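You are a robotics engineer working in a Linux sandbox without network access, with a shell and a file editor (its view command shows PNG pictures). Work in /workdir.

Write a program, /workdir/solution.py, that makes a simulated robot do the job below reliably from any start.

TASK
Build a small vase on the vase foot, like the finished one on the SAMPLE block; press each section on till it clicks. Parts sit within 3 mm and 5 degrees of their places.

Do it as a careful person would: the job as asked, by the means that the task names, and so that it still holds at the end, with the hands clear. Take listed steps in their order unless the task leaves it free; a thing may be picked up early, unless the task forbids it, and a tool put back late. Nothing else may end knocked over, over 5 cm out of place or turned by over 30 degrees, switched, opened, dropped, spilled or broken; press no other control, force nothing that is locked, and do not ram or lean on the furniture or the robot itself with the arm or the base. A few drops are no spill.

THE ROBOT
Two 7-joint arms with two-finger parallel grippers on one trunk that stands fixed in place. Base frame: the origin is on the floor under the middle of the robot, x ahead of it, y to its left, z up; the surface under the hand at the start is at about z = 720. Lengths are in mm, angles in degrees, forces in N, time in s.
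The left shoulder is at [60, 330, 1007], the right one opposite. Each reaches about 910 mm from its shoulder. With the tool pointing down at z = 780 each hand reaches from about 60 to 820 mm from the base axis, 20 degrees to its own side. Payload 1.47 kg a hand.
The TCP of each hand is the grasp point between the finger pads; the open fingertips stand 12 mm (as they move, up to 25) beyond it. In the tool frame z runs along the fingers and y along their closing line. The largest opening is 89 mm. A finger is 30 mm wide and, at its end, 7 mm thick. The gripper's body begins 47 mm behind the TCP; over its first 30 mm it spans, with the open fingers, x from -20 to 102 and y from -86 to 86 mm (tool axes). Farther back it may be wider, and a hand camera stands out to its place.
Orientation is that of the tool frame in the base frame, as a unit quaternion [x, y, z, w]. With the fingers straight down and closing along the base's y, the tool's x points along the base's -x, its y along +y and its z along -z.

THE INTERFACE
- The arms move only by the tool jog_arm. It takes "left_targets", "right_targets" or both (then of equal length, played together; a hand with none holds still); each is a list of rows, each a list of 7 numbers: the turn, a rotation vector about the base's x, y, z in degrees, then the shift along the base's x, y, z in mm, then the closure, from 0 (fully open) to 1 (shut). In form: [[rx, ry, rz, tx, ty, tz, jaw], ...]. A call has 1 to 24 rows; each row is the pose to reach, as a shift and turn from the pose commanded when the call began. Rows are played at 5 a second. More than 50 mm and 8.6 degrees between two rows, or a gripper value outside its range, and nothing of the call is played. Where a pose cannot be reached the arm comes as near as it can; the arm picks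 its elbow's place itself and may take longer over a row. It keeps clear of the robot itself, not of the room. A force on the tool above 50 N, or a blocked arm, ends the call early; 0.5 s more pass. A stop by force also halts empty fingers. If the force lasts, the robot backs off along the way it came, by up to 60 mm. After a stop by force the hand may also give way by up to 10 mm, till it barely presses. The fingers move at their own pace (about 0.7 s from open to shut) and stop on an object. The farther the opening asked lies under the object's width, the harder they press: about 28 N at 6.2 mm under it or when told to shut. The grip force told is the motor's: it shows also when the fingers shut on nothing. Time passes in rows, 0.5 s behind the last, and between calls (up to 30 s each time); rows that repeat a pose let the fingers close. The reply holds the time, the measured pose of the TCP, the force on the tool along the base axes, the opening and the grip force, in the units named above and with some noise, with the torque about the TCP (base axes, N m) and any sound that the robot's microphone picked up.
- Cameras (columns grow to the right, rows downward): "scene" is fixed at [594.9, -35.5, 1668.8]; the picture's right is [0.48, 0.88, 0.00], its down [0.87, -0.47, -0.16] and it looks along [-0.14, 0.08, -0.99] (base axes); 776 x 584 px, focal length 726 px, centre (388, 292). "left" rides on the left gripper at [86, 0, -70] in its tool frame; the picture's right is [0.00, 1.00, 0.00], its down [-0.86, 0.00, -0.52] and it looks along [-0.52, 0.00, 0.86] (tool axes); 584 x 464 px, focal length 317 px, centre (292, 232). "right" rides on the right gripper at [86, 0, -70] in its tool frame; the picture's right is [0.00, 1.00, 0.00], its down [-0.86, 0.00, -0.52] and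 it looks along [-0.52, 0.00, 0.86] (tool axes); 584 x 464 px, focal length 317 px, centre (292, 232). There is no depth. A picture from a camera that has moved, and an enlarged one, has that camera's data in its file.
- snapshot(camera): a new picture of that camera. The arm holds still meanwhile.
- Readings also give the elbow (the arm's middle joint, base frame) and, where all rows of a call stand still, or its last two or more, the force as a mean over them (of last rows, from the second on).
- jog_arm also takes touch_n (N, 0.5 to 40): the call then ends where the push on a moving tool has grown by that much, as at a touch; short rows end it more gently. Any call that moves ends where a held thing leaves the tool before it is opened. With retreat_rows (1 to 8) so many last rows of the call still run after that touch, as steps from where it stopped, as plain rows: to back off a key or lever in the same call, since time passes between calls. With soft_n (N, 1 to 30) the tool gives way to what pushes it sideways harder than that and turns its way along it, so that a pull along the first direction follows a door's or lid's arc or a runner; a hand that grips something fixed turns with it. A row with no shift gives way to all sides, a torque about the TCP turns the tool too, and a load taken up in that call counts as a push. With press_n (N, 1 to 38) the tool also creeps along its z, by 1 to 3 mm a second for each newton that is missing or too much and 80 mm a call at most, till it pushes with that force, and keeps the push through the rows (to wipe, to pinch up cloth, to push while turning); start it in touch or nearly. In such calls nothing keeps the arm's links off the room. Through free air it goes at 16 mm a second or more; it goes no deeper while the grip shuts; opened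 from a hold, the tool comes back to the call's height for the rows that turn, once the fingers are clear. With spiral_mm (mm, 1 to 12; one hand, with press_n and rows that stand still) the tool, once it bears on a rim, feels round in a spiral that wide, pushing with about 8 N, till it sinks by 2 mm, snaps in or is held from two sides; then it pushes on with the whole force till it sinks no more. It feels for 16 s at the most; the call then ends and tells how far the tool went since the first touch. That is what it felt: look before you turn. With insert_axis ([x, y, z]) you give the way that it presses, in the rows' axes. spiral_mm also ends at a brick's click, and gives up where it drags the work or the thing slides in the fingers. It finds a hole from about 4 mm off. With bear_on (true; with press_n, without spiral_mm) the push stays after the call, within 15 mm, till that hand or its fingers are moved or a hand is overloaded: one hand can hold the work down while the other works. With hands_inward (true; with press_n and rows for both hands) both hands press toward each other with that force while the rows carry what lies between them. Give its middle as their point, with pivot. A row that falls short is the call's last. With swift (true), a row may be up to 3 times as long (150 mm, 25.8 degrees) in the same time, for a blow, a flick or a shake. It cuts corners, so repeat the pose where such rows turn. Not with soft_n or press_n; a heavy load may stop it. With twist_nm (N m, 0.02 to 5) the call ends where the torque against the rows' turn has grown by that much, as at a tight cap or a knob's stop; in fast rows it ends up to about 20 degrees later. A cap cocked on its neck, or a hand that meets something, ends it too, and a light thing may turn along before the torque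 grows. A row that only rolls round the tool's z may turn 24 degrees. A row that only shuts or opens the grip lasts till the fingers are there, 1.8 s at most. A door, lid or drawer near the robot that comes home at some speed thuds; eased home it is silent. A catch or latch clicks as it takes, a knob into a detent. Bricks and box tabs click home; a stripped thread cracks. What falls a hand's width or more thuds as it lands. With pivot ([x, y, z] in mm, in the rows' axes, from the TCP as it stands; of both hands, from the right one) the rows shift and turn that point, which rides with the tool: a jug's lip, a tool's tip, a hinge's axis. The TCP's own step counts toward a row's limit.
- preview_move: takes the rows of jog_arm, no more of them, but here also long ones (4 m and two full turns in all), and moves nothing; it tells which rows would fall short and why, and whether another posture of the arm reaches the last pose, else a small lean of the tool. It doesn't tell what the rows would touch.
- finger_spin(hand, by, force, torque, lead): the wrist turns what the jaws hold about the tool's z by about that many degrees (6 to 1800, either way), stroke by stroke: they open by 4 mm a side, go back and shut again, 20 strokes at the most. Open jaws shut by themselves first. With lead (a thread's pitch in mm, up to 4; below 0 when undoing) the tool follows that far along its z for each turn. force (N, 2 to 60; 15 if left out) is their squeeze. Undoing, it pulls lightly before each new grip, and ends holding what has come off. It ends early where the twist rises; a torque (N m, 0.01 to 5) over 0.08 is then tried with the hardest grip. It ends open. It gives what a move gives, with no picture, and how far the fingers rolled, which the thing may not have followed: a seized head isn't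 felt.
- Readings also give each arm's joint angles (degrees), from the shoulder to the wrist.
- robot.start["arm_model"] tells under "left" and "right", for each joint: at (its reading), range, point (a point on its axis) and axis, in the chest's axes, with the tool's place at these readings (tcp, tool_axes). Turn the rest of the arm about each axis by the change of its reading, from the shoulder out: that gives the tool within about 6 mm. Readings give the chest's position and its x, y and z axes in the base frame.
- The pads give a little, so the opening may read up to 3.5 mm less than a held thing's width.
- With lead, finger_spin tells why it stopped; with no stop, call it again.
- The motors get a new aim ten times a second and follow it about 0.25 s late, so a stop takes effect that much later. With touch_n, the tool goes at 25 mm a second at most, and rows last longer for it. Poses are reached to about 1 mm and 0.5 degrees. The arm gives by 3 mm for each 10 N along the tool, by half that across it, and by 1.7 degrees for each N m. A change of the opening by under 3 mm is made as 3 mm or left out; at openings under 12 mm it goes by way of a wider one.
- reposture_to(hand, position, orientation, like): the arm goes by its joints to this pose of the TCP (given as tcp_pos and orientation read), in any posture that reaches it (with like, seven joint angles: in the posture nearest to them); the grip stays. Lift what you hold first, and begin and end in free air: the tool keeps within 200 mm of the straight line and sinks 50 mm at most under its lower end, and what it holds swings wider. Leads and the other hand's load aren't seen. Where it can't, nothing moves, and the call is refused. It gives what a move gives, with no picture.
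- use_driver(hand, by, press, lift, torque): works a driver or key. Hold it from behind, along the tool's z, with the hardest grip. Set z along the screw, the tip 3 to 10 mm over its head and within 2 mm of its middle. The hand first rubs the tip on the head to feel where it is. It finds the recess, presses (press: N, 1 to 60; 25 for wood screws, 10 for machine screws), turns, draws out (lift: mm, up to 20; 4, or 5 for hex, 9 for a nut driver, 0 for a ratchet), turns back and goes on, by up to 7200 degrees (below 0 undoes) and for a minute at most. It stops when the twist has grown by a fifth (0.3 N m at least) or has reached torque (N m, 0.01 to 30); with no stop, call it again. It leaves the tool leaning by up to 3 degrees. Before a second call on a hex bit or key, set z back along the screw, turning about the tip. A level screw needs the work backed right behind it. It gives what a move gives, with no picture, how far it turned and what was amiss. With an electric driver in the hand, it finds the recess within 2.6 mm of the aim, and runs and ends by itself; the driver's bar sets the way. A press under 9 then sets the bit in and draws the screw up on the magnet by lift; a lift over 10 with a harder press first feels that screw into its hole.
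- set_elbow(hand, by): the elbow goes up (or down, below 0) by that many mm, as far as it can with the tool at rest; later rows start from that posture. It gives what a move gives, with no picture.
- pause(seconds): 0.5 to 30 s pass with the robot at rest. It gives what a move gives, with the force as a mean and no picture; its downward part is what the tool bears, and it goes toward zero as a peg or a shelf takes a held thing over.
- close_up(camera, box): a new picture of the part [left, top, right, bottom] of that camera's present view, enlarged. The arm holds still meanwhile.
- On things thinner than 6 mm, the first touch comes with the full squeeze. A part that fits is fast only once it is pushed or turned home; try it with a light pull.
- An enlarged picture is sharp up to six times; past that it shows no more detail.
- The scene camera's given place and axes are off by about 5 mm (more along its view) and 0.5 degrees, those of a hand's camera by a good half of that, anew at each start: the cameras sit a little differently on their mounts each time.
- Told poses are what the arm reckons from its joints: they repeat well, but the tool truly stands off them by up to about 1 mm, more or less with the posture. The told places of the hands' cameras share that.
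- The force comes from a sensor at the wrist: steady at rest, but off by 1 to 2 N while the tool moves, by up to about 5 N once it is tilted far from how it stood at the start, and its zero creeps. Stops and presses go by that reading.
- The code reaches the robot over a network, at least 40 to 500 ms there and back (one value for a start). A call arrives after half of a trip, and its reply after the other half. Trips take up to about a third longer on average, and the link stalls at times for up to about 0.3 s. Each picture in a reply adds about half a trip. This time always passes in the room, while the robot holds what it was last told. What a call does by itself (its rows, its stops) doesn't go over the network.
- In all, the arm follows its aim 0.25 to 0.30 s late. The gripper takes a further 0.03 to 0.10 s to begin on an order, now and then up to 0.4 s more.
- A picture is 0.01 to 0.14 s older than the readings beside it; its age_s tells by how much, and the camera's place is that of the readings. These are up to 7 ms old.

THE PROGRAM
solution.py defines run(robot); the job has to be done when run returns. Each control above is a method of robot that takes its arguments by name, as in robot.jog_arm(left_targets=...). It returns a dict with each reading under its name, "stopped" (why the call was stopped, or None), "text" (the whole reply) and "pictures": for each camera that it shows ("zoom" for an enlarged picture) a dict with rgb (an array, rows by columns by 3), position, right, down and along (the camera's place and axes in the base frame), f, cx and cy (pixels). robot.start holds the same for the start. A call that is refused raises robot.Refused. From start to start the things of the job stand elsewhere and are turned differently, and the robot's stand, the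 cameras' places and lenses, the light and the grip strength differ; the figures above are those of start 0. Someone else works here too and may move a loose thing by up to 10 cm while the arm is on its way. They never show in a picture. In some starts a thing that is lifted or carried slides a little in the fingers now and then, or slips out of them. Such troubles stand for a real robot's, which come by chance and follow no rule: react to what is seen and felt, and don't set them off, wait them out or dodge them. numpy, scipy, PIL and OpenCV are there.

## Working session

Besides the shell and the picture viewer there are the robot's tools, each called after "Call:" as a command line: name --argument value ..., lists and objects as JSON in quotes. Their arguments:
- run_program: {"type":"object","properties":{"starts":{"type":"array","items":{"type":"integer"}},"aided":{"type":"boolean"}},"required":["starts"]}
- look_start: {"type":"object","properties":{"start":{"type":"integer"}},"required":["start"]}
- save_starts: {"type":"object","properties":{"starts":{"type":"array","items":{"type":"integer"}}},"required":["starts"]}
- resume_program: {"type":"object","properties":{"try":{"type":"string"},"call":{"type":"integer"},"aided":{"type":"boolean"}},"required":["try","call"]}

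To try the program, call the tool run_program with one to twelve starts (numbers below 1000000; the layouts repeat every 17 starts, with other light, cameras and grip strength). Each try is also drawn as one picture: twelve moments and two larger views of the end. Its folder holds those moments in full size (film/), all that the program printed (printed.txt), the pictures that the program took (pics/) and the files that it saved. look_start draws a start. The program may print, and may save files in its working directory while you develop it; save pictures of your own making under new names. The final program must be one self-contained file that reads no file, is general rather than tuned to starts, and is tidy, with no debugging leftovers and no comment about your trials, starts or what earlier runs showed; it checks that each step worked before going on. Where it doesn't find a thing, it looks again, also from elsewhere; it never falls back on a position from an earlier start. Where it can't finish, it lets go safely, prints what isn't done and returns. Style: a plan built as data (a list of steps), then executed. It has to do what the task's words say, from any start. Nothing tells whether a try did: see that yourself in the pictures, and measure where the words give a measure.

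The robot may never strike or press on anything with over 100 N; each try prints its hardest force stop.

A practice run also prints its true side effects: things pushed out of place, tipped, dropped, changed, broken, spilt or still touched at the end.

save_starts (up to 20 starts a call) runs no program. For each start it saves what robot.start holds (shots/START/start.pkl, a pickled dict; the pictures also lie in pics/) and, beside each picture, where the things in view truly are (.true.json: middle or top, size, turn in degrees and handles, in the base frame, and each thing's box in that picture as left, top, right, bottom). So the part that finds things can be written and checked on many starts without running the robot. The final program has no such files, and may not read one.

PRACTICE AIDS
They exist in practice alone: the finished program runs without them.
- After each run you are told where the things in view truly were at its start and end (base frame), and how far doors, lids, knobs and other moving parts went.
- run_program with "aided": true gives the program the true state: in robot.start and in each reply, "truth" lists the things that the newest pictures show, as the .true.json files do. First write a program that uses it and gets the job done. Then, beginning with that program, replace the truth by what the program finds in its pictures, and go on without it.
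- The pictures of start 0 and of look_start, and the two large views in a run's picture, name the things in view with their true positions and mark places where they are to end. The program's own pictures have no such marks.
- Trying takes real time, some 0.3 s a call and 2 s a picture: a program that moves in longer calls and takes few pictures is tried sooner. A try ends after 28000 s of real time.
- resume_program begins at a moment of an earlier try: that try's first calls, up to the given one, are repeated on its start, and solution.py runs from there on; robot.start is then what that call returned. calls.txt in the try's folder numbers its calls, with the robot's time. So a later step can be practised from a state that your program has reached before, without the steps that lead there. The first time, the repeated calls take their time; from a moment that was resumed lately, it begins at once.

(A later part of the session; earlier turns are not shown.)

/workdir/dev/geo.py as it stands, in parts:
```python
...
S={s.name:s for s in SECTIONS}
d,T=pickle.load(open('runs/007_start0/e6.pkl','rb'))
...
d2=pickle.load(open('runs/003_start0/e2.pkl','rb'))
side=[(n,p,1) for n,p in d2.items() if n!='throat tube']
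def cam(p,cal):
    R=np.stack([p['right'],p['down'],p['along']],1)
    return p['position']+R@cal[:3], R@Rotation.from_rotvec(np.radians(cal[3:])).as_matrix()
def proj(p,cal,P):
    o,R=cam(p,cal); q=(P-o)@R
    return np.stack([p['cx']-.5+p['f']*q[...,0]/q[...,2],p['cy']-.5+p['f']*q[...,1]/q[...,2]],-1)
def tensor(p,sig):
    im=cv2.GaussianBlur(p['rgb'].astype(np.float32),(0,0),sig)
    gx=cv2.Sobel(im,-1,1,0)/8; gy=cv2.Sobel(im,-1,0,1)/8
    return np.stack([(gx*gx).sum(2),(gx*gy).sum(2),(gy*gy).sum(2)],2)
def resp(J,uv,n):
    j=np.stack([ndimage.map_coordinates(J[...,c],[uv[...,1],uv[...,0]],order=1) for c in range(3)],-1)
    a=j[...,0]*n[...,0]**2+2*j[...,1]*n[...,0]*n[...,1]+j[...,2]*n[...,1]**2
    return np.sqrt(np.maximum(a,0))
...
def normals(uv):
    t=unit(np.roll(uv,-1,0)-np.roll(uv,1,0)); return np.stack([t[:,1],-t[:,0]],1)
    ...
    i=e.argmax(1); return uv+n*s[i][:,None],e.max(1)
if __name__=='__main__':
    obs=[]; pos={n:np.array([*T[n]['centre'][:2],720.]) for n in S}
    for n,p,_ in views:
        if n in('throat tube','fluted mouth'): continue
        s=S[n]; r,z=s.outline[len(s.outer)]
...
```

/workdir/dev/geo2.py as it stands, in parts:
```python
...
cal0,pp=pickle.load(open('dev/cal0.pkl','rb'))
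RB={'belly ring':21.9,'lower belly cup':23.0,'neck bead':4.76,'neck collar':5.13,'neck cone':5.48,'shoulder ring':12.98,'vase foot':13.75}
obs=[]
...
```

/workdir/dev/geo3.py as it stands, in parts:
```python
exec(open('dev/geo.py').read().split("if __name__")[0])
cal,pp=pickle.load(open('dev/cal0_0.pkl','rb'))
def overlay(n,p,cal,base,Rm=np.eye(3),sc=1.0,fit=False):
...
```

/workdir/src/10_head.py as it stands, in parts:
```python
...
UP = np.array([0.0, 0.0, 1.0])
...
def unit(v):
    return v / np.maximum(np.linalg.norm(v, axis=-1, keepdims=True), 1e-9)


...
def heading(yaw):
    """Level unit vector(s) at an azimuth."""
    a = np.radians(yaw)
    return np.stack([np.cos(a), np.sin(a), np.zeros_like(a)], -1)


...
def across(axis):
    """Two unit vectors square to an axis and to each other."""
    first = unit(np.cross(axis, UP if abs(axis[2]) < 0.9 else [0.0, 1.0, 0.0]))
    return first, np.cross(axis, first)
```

View /workdir/v/a.png

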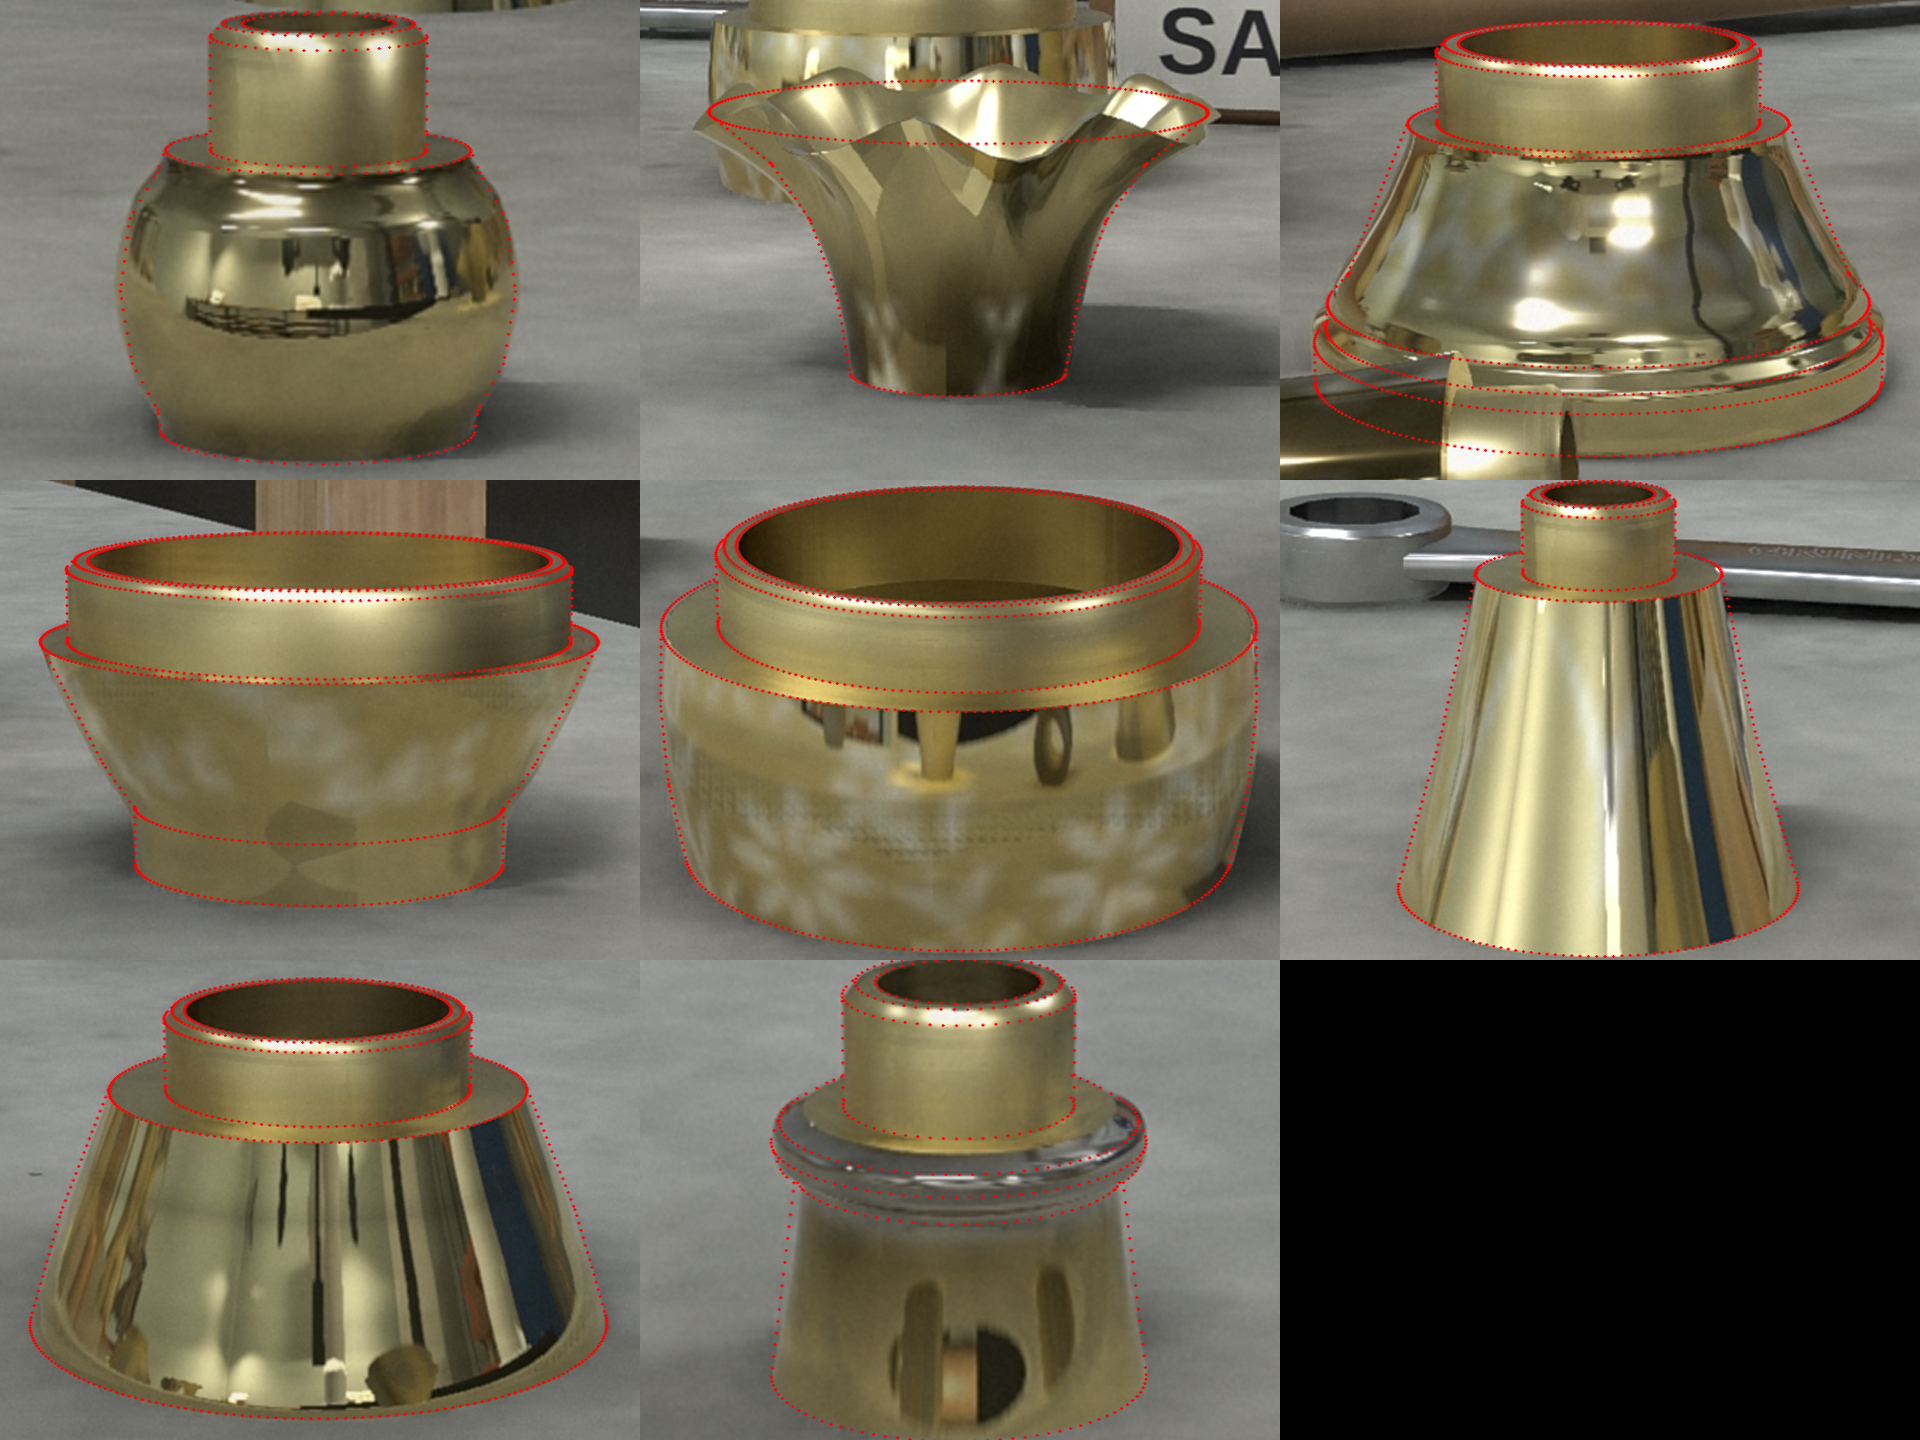

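View /workdir/v/b.png

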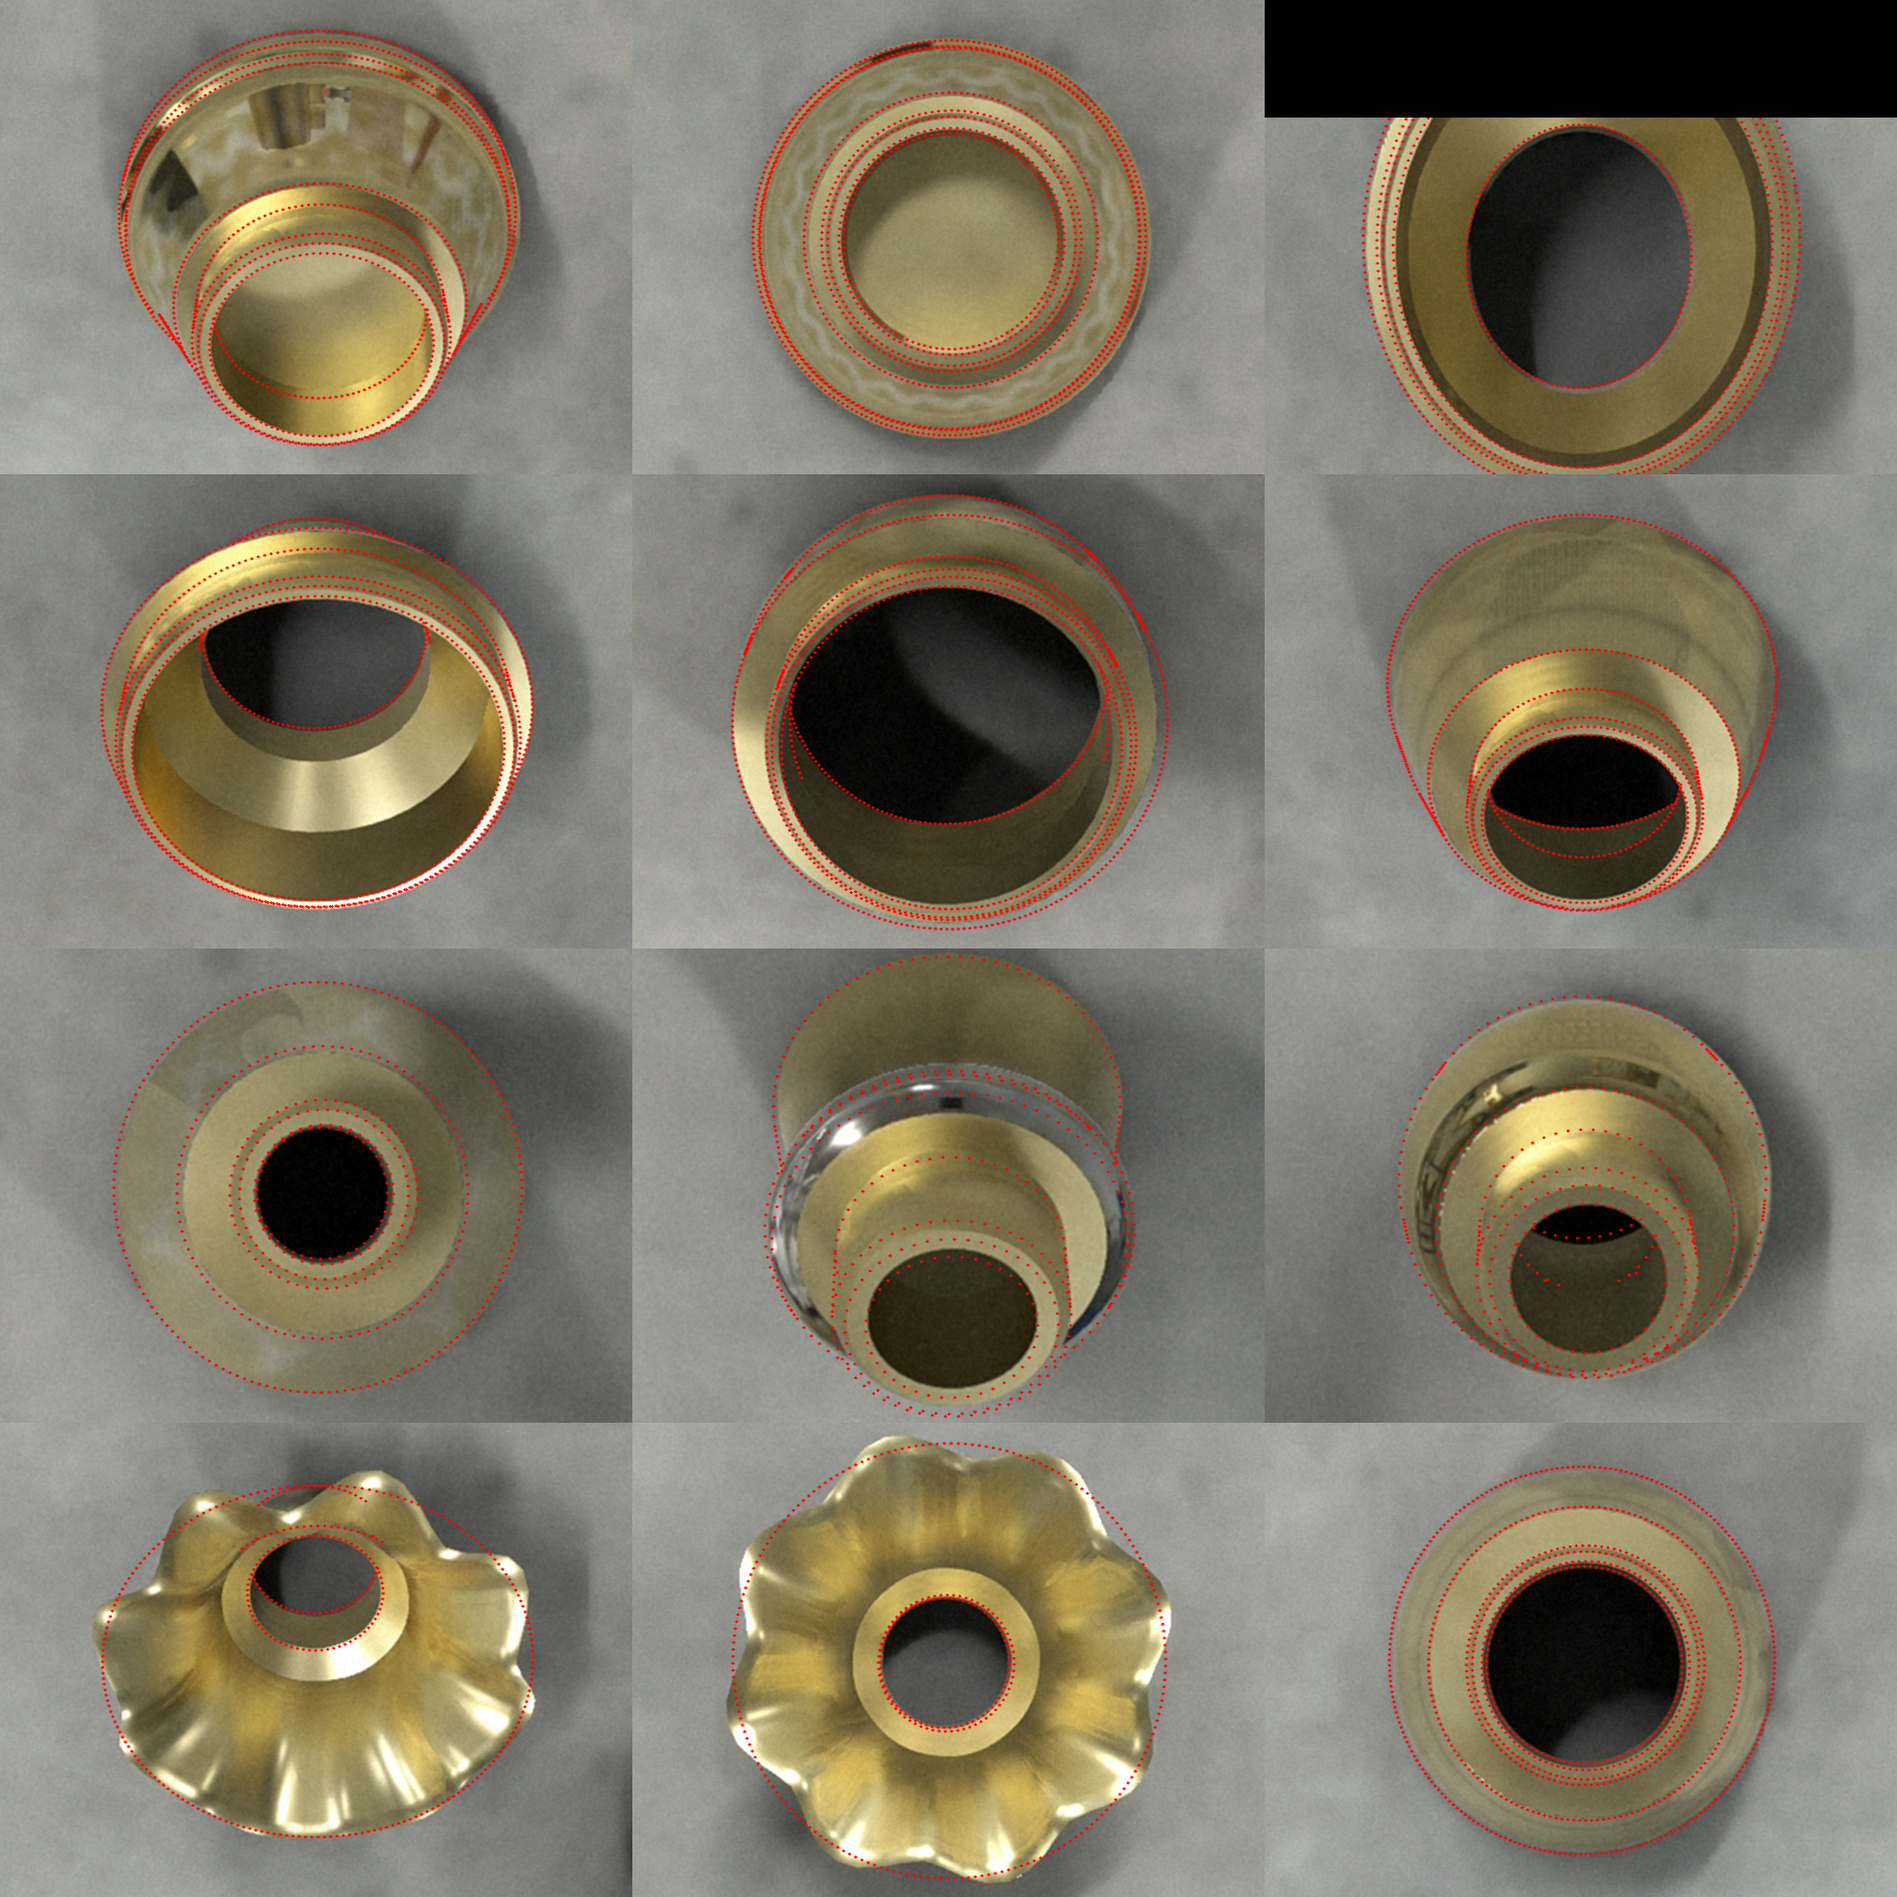

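```bash
cd /workdir; cat > src/20_shapes.py <<'EOF'
# ---------------------------------------------------------------------------
# The parts, as solids of revolution
# ---------------------------------------------------------------------------

SPIGOT_LENGTH = 8.0
FLUTED, SMOOTH, FAINT, PLAIN, SHARP = -1.0, 0.0, 0.4, 1.0, 2.0


class Shape:
    """A turned part.

    `outer` runs up its outside and `inner` down its inside, as rows of (radius, height, look), where
    the look tells how clearly that circle shows in a picture.
    """

    def __init__(self, name, outer, inner):
        self.name = name
        rows = np.array(outer + inner, float)
        self.outline, self.looks = rows[:, :2], rows[:, 2]
        self.outer = self.outline[:len(outer)]
        self.radius, self.height = self.outer.max(0)
        self.seat = self.height - SPIGOT_LENGTH
        sides = np.roll(self.outline, -1, 0) - self.outline
        self.normals = unit(np.stack([sides[:, 1], -sides[:, 0]], 1))
        solid = np.zeros((int(self.height * 10) + 21, int(self.radius * 10) + 21), np.uint8)
        cv2.fillPoly(solid, [np.round(self.outline * 10 + [0, 10]).astype(np.int32)], 1)
        self.solid = cv2.erode(solid, np.ones((5, 5), np.uint8)).astype(bool)

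    def hides(self, points, eye):
        """Which points the part hides from the eye; all are in the part's frame."""
        steps = np.arange(0.6, 2 * self.radius + self.height, 0.7, dtype=np.float32)
        rays = points[:, None].astype(np.float32) + unit(eye - points)[:, None].astype(np.float32) * steps[:, None]
        rows = np.clip(rays[..., 2] * 10 + 10.5, 0, self.solid.shape[0] - 1).astype(int)
        columns = np.clip(np.hypot(rays[..., 0], rays[..., 1]) * 10 + 0.5, 0, self.solid.shape[1] - 1).astype(int)
        return self.solid[rows, columns].any(1)

    def edges(self, eye, spacing):
        """The creases and contours seen from the eye, in the part's frame: (points, tangents, weights)."""
        reach, bearing = np.hypot(eye[0], eye[1]), np.arctan2(eye[1], eye[0])
        rows = []
        for k, (r, z) in enumerate(self.outline):
            if r > 0 and self.looks[k] != FLUTED:
                turn = np.linspace(0, 2 * np.pi, int(2 * np.pi * r / spacing) + 1)[:-1]
                below, above = (n[0] * (reach * np.cos(turn - bearing) - r) + n[1] * (eye[2] - z) > 0
                                for n in (self.normals[k - 1], self.normals[k]))
                weight = np.where(below != above, max(self.looks[k], PLAIN), self.looks[k] * below)
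                rows.append(np.broadcast_arrays(turn, r, z, 0.0, 1.0, 0.0, weight, k))
        for k, (low, high) in enumerate(zip(self.outer, self.outer[1:])):
            n = self.normals[k]
            excess = low[0] * n[0] - n[1] * (eye[2] - low[1])
            if abs(excess) < abs(n[0] * reach) and self.looks[k + 1] != FLUTED:
                count = max(round(np.linalg.norm(high - low) / spacing), 1)
                share = (np.arange(count) + 0.5) / count
                r, z = (low + (high - low) * share[:, None]).T
                for turn in bearing + np.arccos(excess / (n[0] * reach)) * np.array([-1, 1]):
                    rows.append(np.broadcast_arrays(turn, r, z, -n[1], 0.0, n[0], PLAIN, k + share))
        turn, r, z, outward, around, upward, weights, origin = np.concatenate(rows, 1)
        c, s = np.cos(turn), np.sin(turn)
        points = np.stack([r * c, r * s, z], 1)
        tangents = np.stack([outward * c - around * s, outward * s + around * c, upward], 1)
        seen = weights > 0
        seen[seen] = ~self.hides(points[seen], eye)
        self.origin = origin[seen]
        return points[seen], tangents[seen], weights[seen]


def section(name, body, spigot, inside):
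    """A part whose body ends in a flat seat and a chamfered spigot of that radius."""
    seat = body[-1][1]
    top = seat + SPIGOT_LENGTH
    return Shape(name, body + [(spigot, seat, FAINT), (spigot, top - 0.8, FAINT), (spigot - 0.8, top, PLAIN)],
                 [(inside[0][0], top, SHARP)] + inside)


FOOT = section("vase foot",
               [(29.0, 0, PLAIN), (29.0, 4.3, FAINT), (26.7, 8, FAINT), (24.8, 10.5, SMOOTH), (18.7, 26, PLAIN)],
               16.0, [(13.8, 26, FAINT), (0, 26, SMOOTH), (0, 0, SMOOTH)])
CUP = section("lower belly cup",
              [(18.7, 0, PLAIN), (18.7, 6, SMOOTH), (22.2, 11, SMOOTH), (27.9, 23.4, PLAIN)],
              25.1, [(23.0, 15.3, PLAIN), (16.4, 8.7, PLAIN), (16.4, 0, PLAIN)])
BELLY = section("belly ring",
                [(27.9, 0, PLAIN), (29.4, 8, SMOOTH), (29.9, 16, SMOOTH), (29.1, 23.8, PLAIN)],
                24.1, [(22.0, 12.2, FAINT), (25.5, 8.7, FAINT), (25.5, 0, PLAIN)])
SHOULDER = section("shoulder ring",
                   [(29.1, 0, PLAIN), (25.7, 11, SMOOTH), (20.7, 23.8, PLAIN)],
                   15.1, [(13.0, 20, FAINT), (24.4, 8.7, FAINT), (24.4, 0, PLAIN)])
CONE = section("neck cone",
               [(20.6, 0, PLAIN), (15.8, 16, SMOOTH), (12.0, 33, PLAIN)],
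               7.6, [(5.5, 18.6, FAINT), (15.4, 8.7, FAINT), (15.4, 0, PLAIN)])
COLLAR = section("neck collar",
                 [(12, 0, PLAIN), (10.2, 13, SMOOTH), (11.3, 14.2, SMOOTH), (11.8, 15.4, SMOOTH),
                  (11.3, 16.6, SMOOTH), (9.8, 17.4, PLAIN)],
                 7.25, [(5.15, 11.4, SMOOTH), (7.9, 8.7, FAINT), (7.9, 0, PLAIN)])
BEAD = section("neck bead",
               [(9.9, 0, PLAIN), (10.2, 1.5, SMOOTH), (11.9, 4.5, SMOOTH), (12.7, 9, SMOOTH), (12.1, 13.2, SMOOTH),
                (10.3, 16.5, SMOOTH), (9.4, 18, PLAIN)],
               6.85, [(4.76, 11.5, SMOOTH), (7.55, 8.7, FAINT), (7.55, 0, PLAIN)])
THROAT = section("throat tube",
                 [(9.4, 0, PLAIN), (10.6, 0.9, SMOOTH), (11, 2, SMOOTH), (10.6, 3.1, SMOOTH), (9.6, 4, FAINT),
                  (9.7, 13, SMOOTH), (10.9, 23, PLAIN)],
                 8.4, [(6.3, 9.5, SMOOTH), (7.15, 8.7, SMOOTH), (7.15, 0, PLAIN)])
MOUTH = Shape("fluted mouth",
              [(10.9, 0, PLAIN), (12.3, 8, SMOOTH), (14.8, 16, SMOOTH), (19, 22, FLUTED), (25, 27, FLUTED)],
              [(19, 23, FLUTED), (14.2, 16.5, FLUTED), (12.4, 12.4, SHARP), (8.7, 8.7, SHARP), (8.7, 0, PLAIN)])
SECTIONS = [FOOT, CUP, BELLY, SHOULDER, CONE, COLLAR, BEAD, THROAT, MOUTH]


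EOF
cat > dev/geo4.py <<'EOF'
exec(open('dev/geo.py').read().split("if __name__")[0])
cal,pp=pickle.load(open('dev/cal0_0.pkl','rb'))
only=sys.argv[1:]
def frame(az,el):
    ax=heading(az)*np.cos(np.radians(el))+UP*np.sin(np.radians(el)); a,b=across(ax); return np.stack([a,b,ax],1)
ims=[]
for n,s in S.items():
    if only and not any(o in n for o in only): continue
    V=[(p,cal,0) for m,p,_ in views if m==n]+[(p,np.zeros(6),1) for m,p,_ in side if m==n]
    base=np.array([*(pp[n][:2] if n in pp else np.array(T[n]['centre'][:2])+[1,0]),720])
    ang=np.array([0,90.])
    if n=='throat tube':
        best=None
        for az in (13,193):
            b=np.array([533,6,731.])-15.5*heading(az); p=V[1][0]; Rm=frame(az,0); P,Tn,w=s.edges((cam(p,cal)[0]-b)@Rm,1)
            uv=proj(p,cal,P@Rm.T+b); t=unit(proj(p,cal,(P+.01*Tn)@Rm.T+b)-uv); nn=np.stack([t[:,1],-t[:,0]],1)
            g=np.arange(-30,30.1,1); sh=np.stack(np.meshgrid(g,g),-1).reshape(-1,2); e=resp(tensor(p,2),uv[None]+sh[:,None],nn[None]); sc=(e/(e+5)).mean(1)
            print(az,sc.max(),sh[sc.argmax()])
            if best is None or sc.max()>best[0]: best=sc.max(),b,az
        _,base,az=best; ang=np.array([az,0.])
    nv=len(s.outline); O0=s.outline.copy(); looks=s.looks; no=len(s.outer)
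    offs=np.zeros((len(V),3)); O=O0.copy()
    for it in range(7):
        s=Shape(n,[(*v,l) for v,l in zip(O[:no],looks[:no])],[(*v,l) for v,l in zip(O[no:],looks[no:])])
        obs=[]; Rm=frame(*ang)
        for i,(p,c,sd) in enumerate(V):
            b=base+offs[i]
            P,Tn,w=s.edges((cam(p,c)[0]-b)@Rm,.6); org=s.origin
            uv=proj(p,c,P@Rm.T+b); t=unit(proj(p,c,(P+.01*Tn)@Rm.T+b)-uv); nn=np.stack([t[:,1],-t[:,0]],1)
            scale=p['f']/np.linalg.norm(p['position']-b); J=tensor(p,1.0)
            if it==0:
                g=np.arange(-40,40.1,1) if sd or n in('throat tube','fluted mouth') else np.arange(-3,3.1); sh=np.stack(np.meshgrid(g,g),-1).reshape(-1,2)
                e=resp(J,uv[None]+sh[:,None],nn[None]); uv=uv+sh[(e/(e+10)*w).mean(1).argmax()]
            k=scale*(.5 if it<4 else .3); ss=np.arange(-k,k+.01,.25); e=resp(J,uv[:,None]+nn[:,None]*ss[:,None],nn[:,None]); j=e.argmax(1)
            ok=(j>0)&(j<len(ss)-1)&(uv>5).all(1)&(uv<[578,458]).all(1); em=e.max(1)
            obs.append((org[ok],np.arctan2(P[ok,1],P[ok,0]),(uv+nn*ss[j][:,None])[ok],nn[ok],(w*em/(em+8))[ok]**.5/scale))
        tie=[]
        if n!='fluted mouth': tie=[(no-4,no-3,1),(no-1,no,1),(no-3,no-2,0),(no,no+1,0)]
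        def res(x):
            Ox=x[:2*nv].reshape(-1,2); b=x[2*nv:2*nv+3]; a=x[2*nv+3:2*nv+5]; of=x[2*nv+5:].reshape(-1,3); Rm=frame(*a); out=[]
            for (p,c,sd),(org,tu,m,nn,w),o in zip(V,obs,of):
                r=np.interp(org,np.arange(nv),Ox[:,0]); z=np.interp(org,np.arange(nv),Ox[:,1])
                P=np.stack([r*np.cos(tu),r*np.sin(tu),z],1)@Rm.T+b+o
                e=((proj(p,c,P)-m)*nn).sum(1)*w; out.append(e/np.sqrt(np.sqrt(1+(e/.1)**2)))
                out.append(o*(.1 if sd else 3))
            out+=[(Ox-O0).ravel()*.4,[Ox[0,1]*50,Ox[-1,1]*50,(b[2]-720)*(3 if n!='throat tube' else 0)],(a-[0,90])*(100 if n!='throat tube' else 0),[(Ox[i,c]-Ox[j,c])*30 for i,j,c in tie]]
            return np.concatenate(out)
        x=least_squares(res,np.concatenate([O.ravel(),base,ang,offs.ravel()]),max_nfev=8).x
        O=x[:2*nv].reshape(-1,2); base=x[2*nv:2*nv+3]; ang=x[2*nv+3:2*nv+5]; offs=x[2*nv+5:].reshape(-1,3)
    print(n,base,ang,'side off',offs[-1]); print('  ',[(round(float(r),2),round(float(z),2)) for r,z in O])
EOF
python3 dev/geo4.py
```

```text
vase foot [554.38 -64.81 720.02] [ 0. 90.] side off [-3.85 -1.19  2.05]
   [(28.45, 0.0), (29.07, 4.42), (27.11, 7.32), (24.49, 10.48), (18.64, 25.74), (15.82, 25.74), (15.82, 32.93), (15.07, 33.84), (13.76, 33.83), (13.76, 24.87), (0.0, 26.0), (-0.0, -0.0)]
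lower belly cup [ 339.72 -126.8   720.03] [ 0. 90.] side off [-4.28  0.85  1.93]
   [(18.54, -0.0), (18.94, 5.9), (22.36, 11.03), (27.74, 22.98), (24.93, 22.98), (24.93, 30.05), (24.22, 31.04), (22.99, 31.04), (23.0, 16.53), (15.83, 9.04), (16.38, 0.0)]
belly ring [645.18  28.21 719.97] [ 0. 90.] side off [-3.85 -1.48  1.92]
   [(27.75, -0.0), (29.36, 8.3), (29.7, 15.73), (28.82, 23.65), (23.56, 23.65), (23.56, 30.96), (22.79, 31.74), (21.58, 31.74), (21.58, 13.4), (25.5, 8.7), (25.64, -0.0)]
shoulder ring [ 443.58 -189.46  719.94] [-0. 90.] side off [-4.79  0.31  2.33]
   [(28.83, -0.0), (25.66, 10.54), (20.59, 23.84), (14.97, 23.84), (14.96, 31.04), (14.22, 31.82), (12.96, 31.82), (12.95, 22.05), (24.4, 8.7), (24.29, 0.0)]
neck cone [759.61  55.57 719.99] [ 0. 90.] side off [-3.65 -1.72  2.02]
   [(20.4, 0.0), (15.65, 15.97), (11.83, 32.63), (7.54, 32.63), (7.54, 39.8), (6.78, 40.69), (5.52, 40.69), (5.52, 18.6), (15.4, 8.7), (15.4, -0.0)]
neck collar [ 547.2  -196.3   719.93] [-0. 90.] side off [-4.26  0.35  2.68]
   [(11.96, -0.0), (9.46, 13.33), (11.5, 13.99), (11.56, 15.87), (11.12, 16.82), (9.83, 17.49), (7.24, 17.49), (7.24, 24.44), (6.45, 25.48), (5.14, 25.48), (5.14, 11.83), (7.9, 8.7), (7.9, 0.0)]
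neck bead [568.43 175.77 720.01] [-0. 90.] side off [-3.43 -1.3   1.77]
   [(9.8, 0.0), (10.3, 1.43), (11.84, 4.68), (12.74, 8.92), (11.84, 13.56), (10.3, 16.47), (9.52, 17.75), (6.76, 17.75), (6.76, 24.89), (5.98, 25.76), (4.79, 25.76), (4.8, 11.96), (7.55, 8.7), (7.79, 0.0)]
13 0.31068383597477406 [0. 0.]
193 0.3347432798575058 [ 4. 25.]
throat tube [547.6   10.88 729.24] [194.24   1.58] side off [-0.02  0.01 -0.01]
   [(8.97, 0.0), (10.24, 1.26), (11.21, 2.12), (10.83, 3.1), (9.24, 3.47), (9.43, 12.83), (10.79, 22.79), (8.4, 22.79), (8.4, 30.4), (7.48, 30.68), (6.3, 30.68), (6.3, 9.5), (7.15, 8.7), (6.58, -0.0)]
fluted mouth [531.77  85.16 719.94] [-0. 90.] side off [-0.66 -3.18  0.85]
   [(10.81, -0.0), (12.25, 7.92), (14.76, 16.08), (19.0, 22.0), (25.0, 27.0), (19.0, 23.0), (14.2, 16.5), (11.87, 11.29), (8.4, 8.62), (8.9, -0.0)]
```

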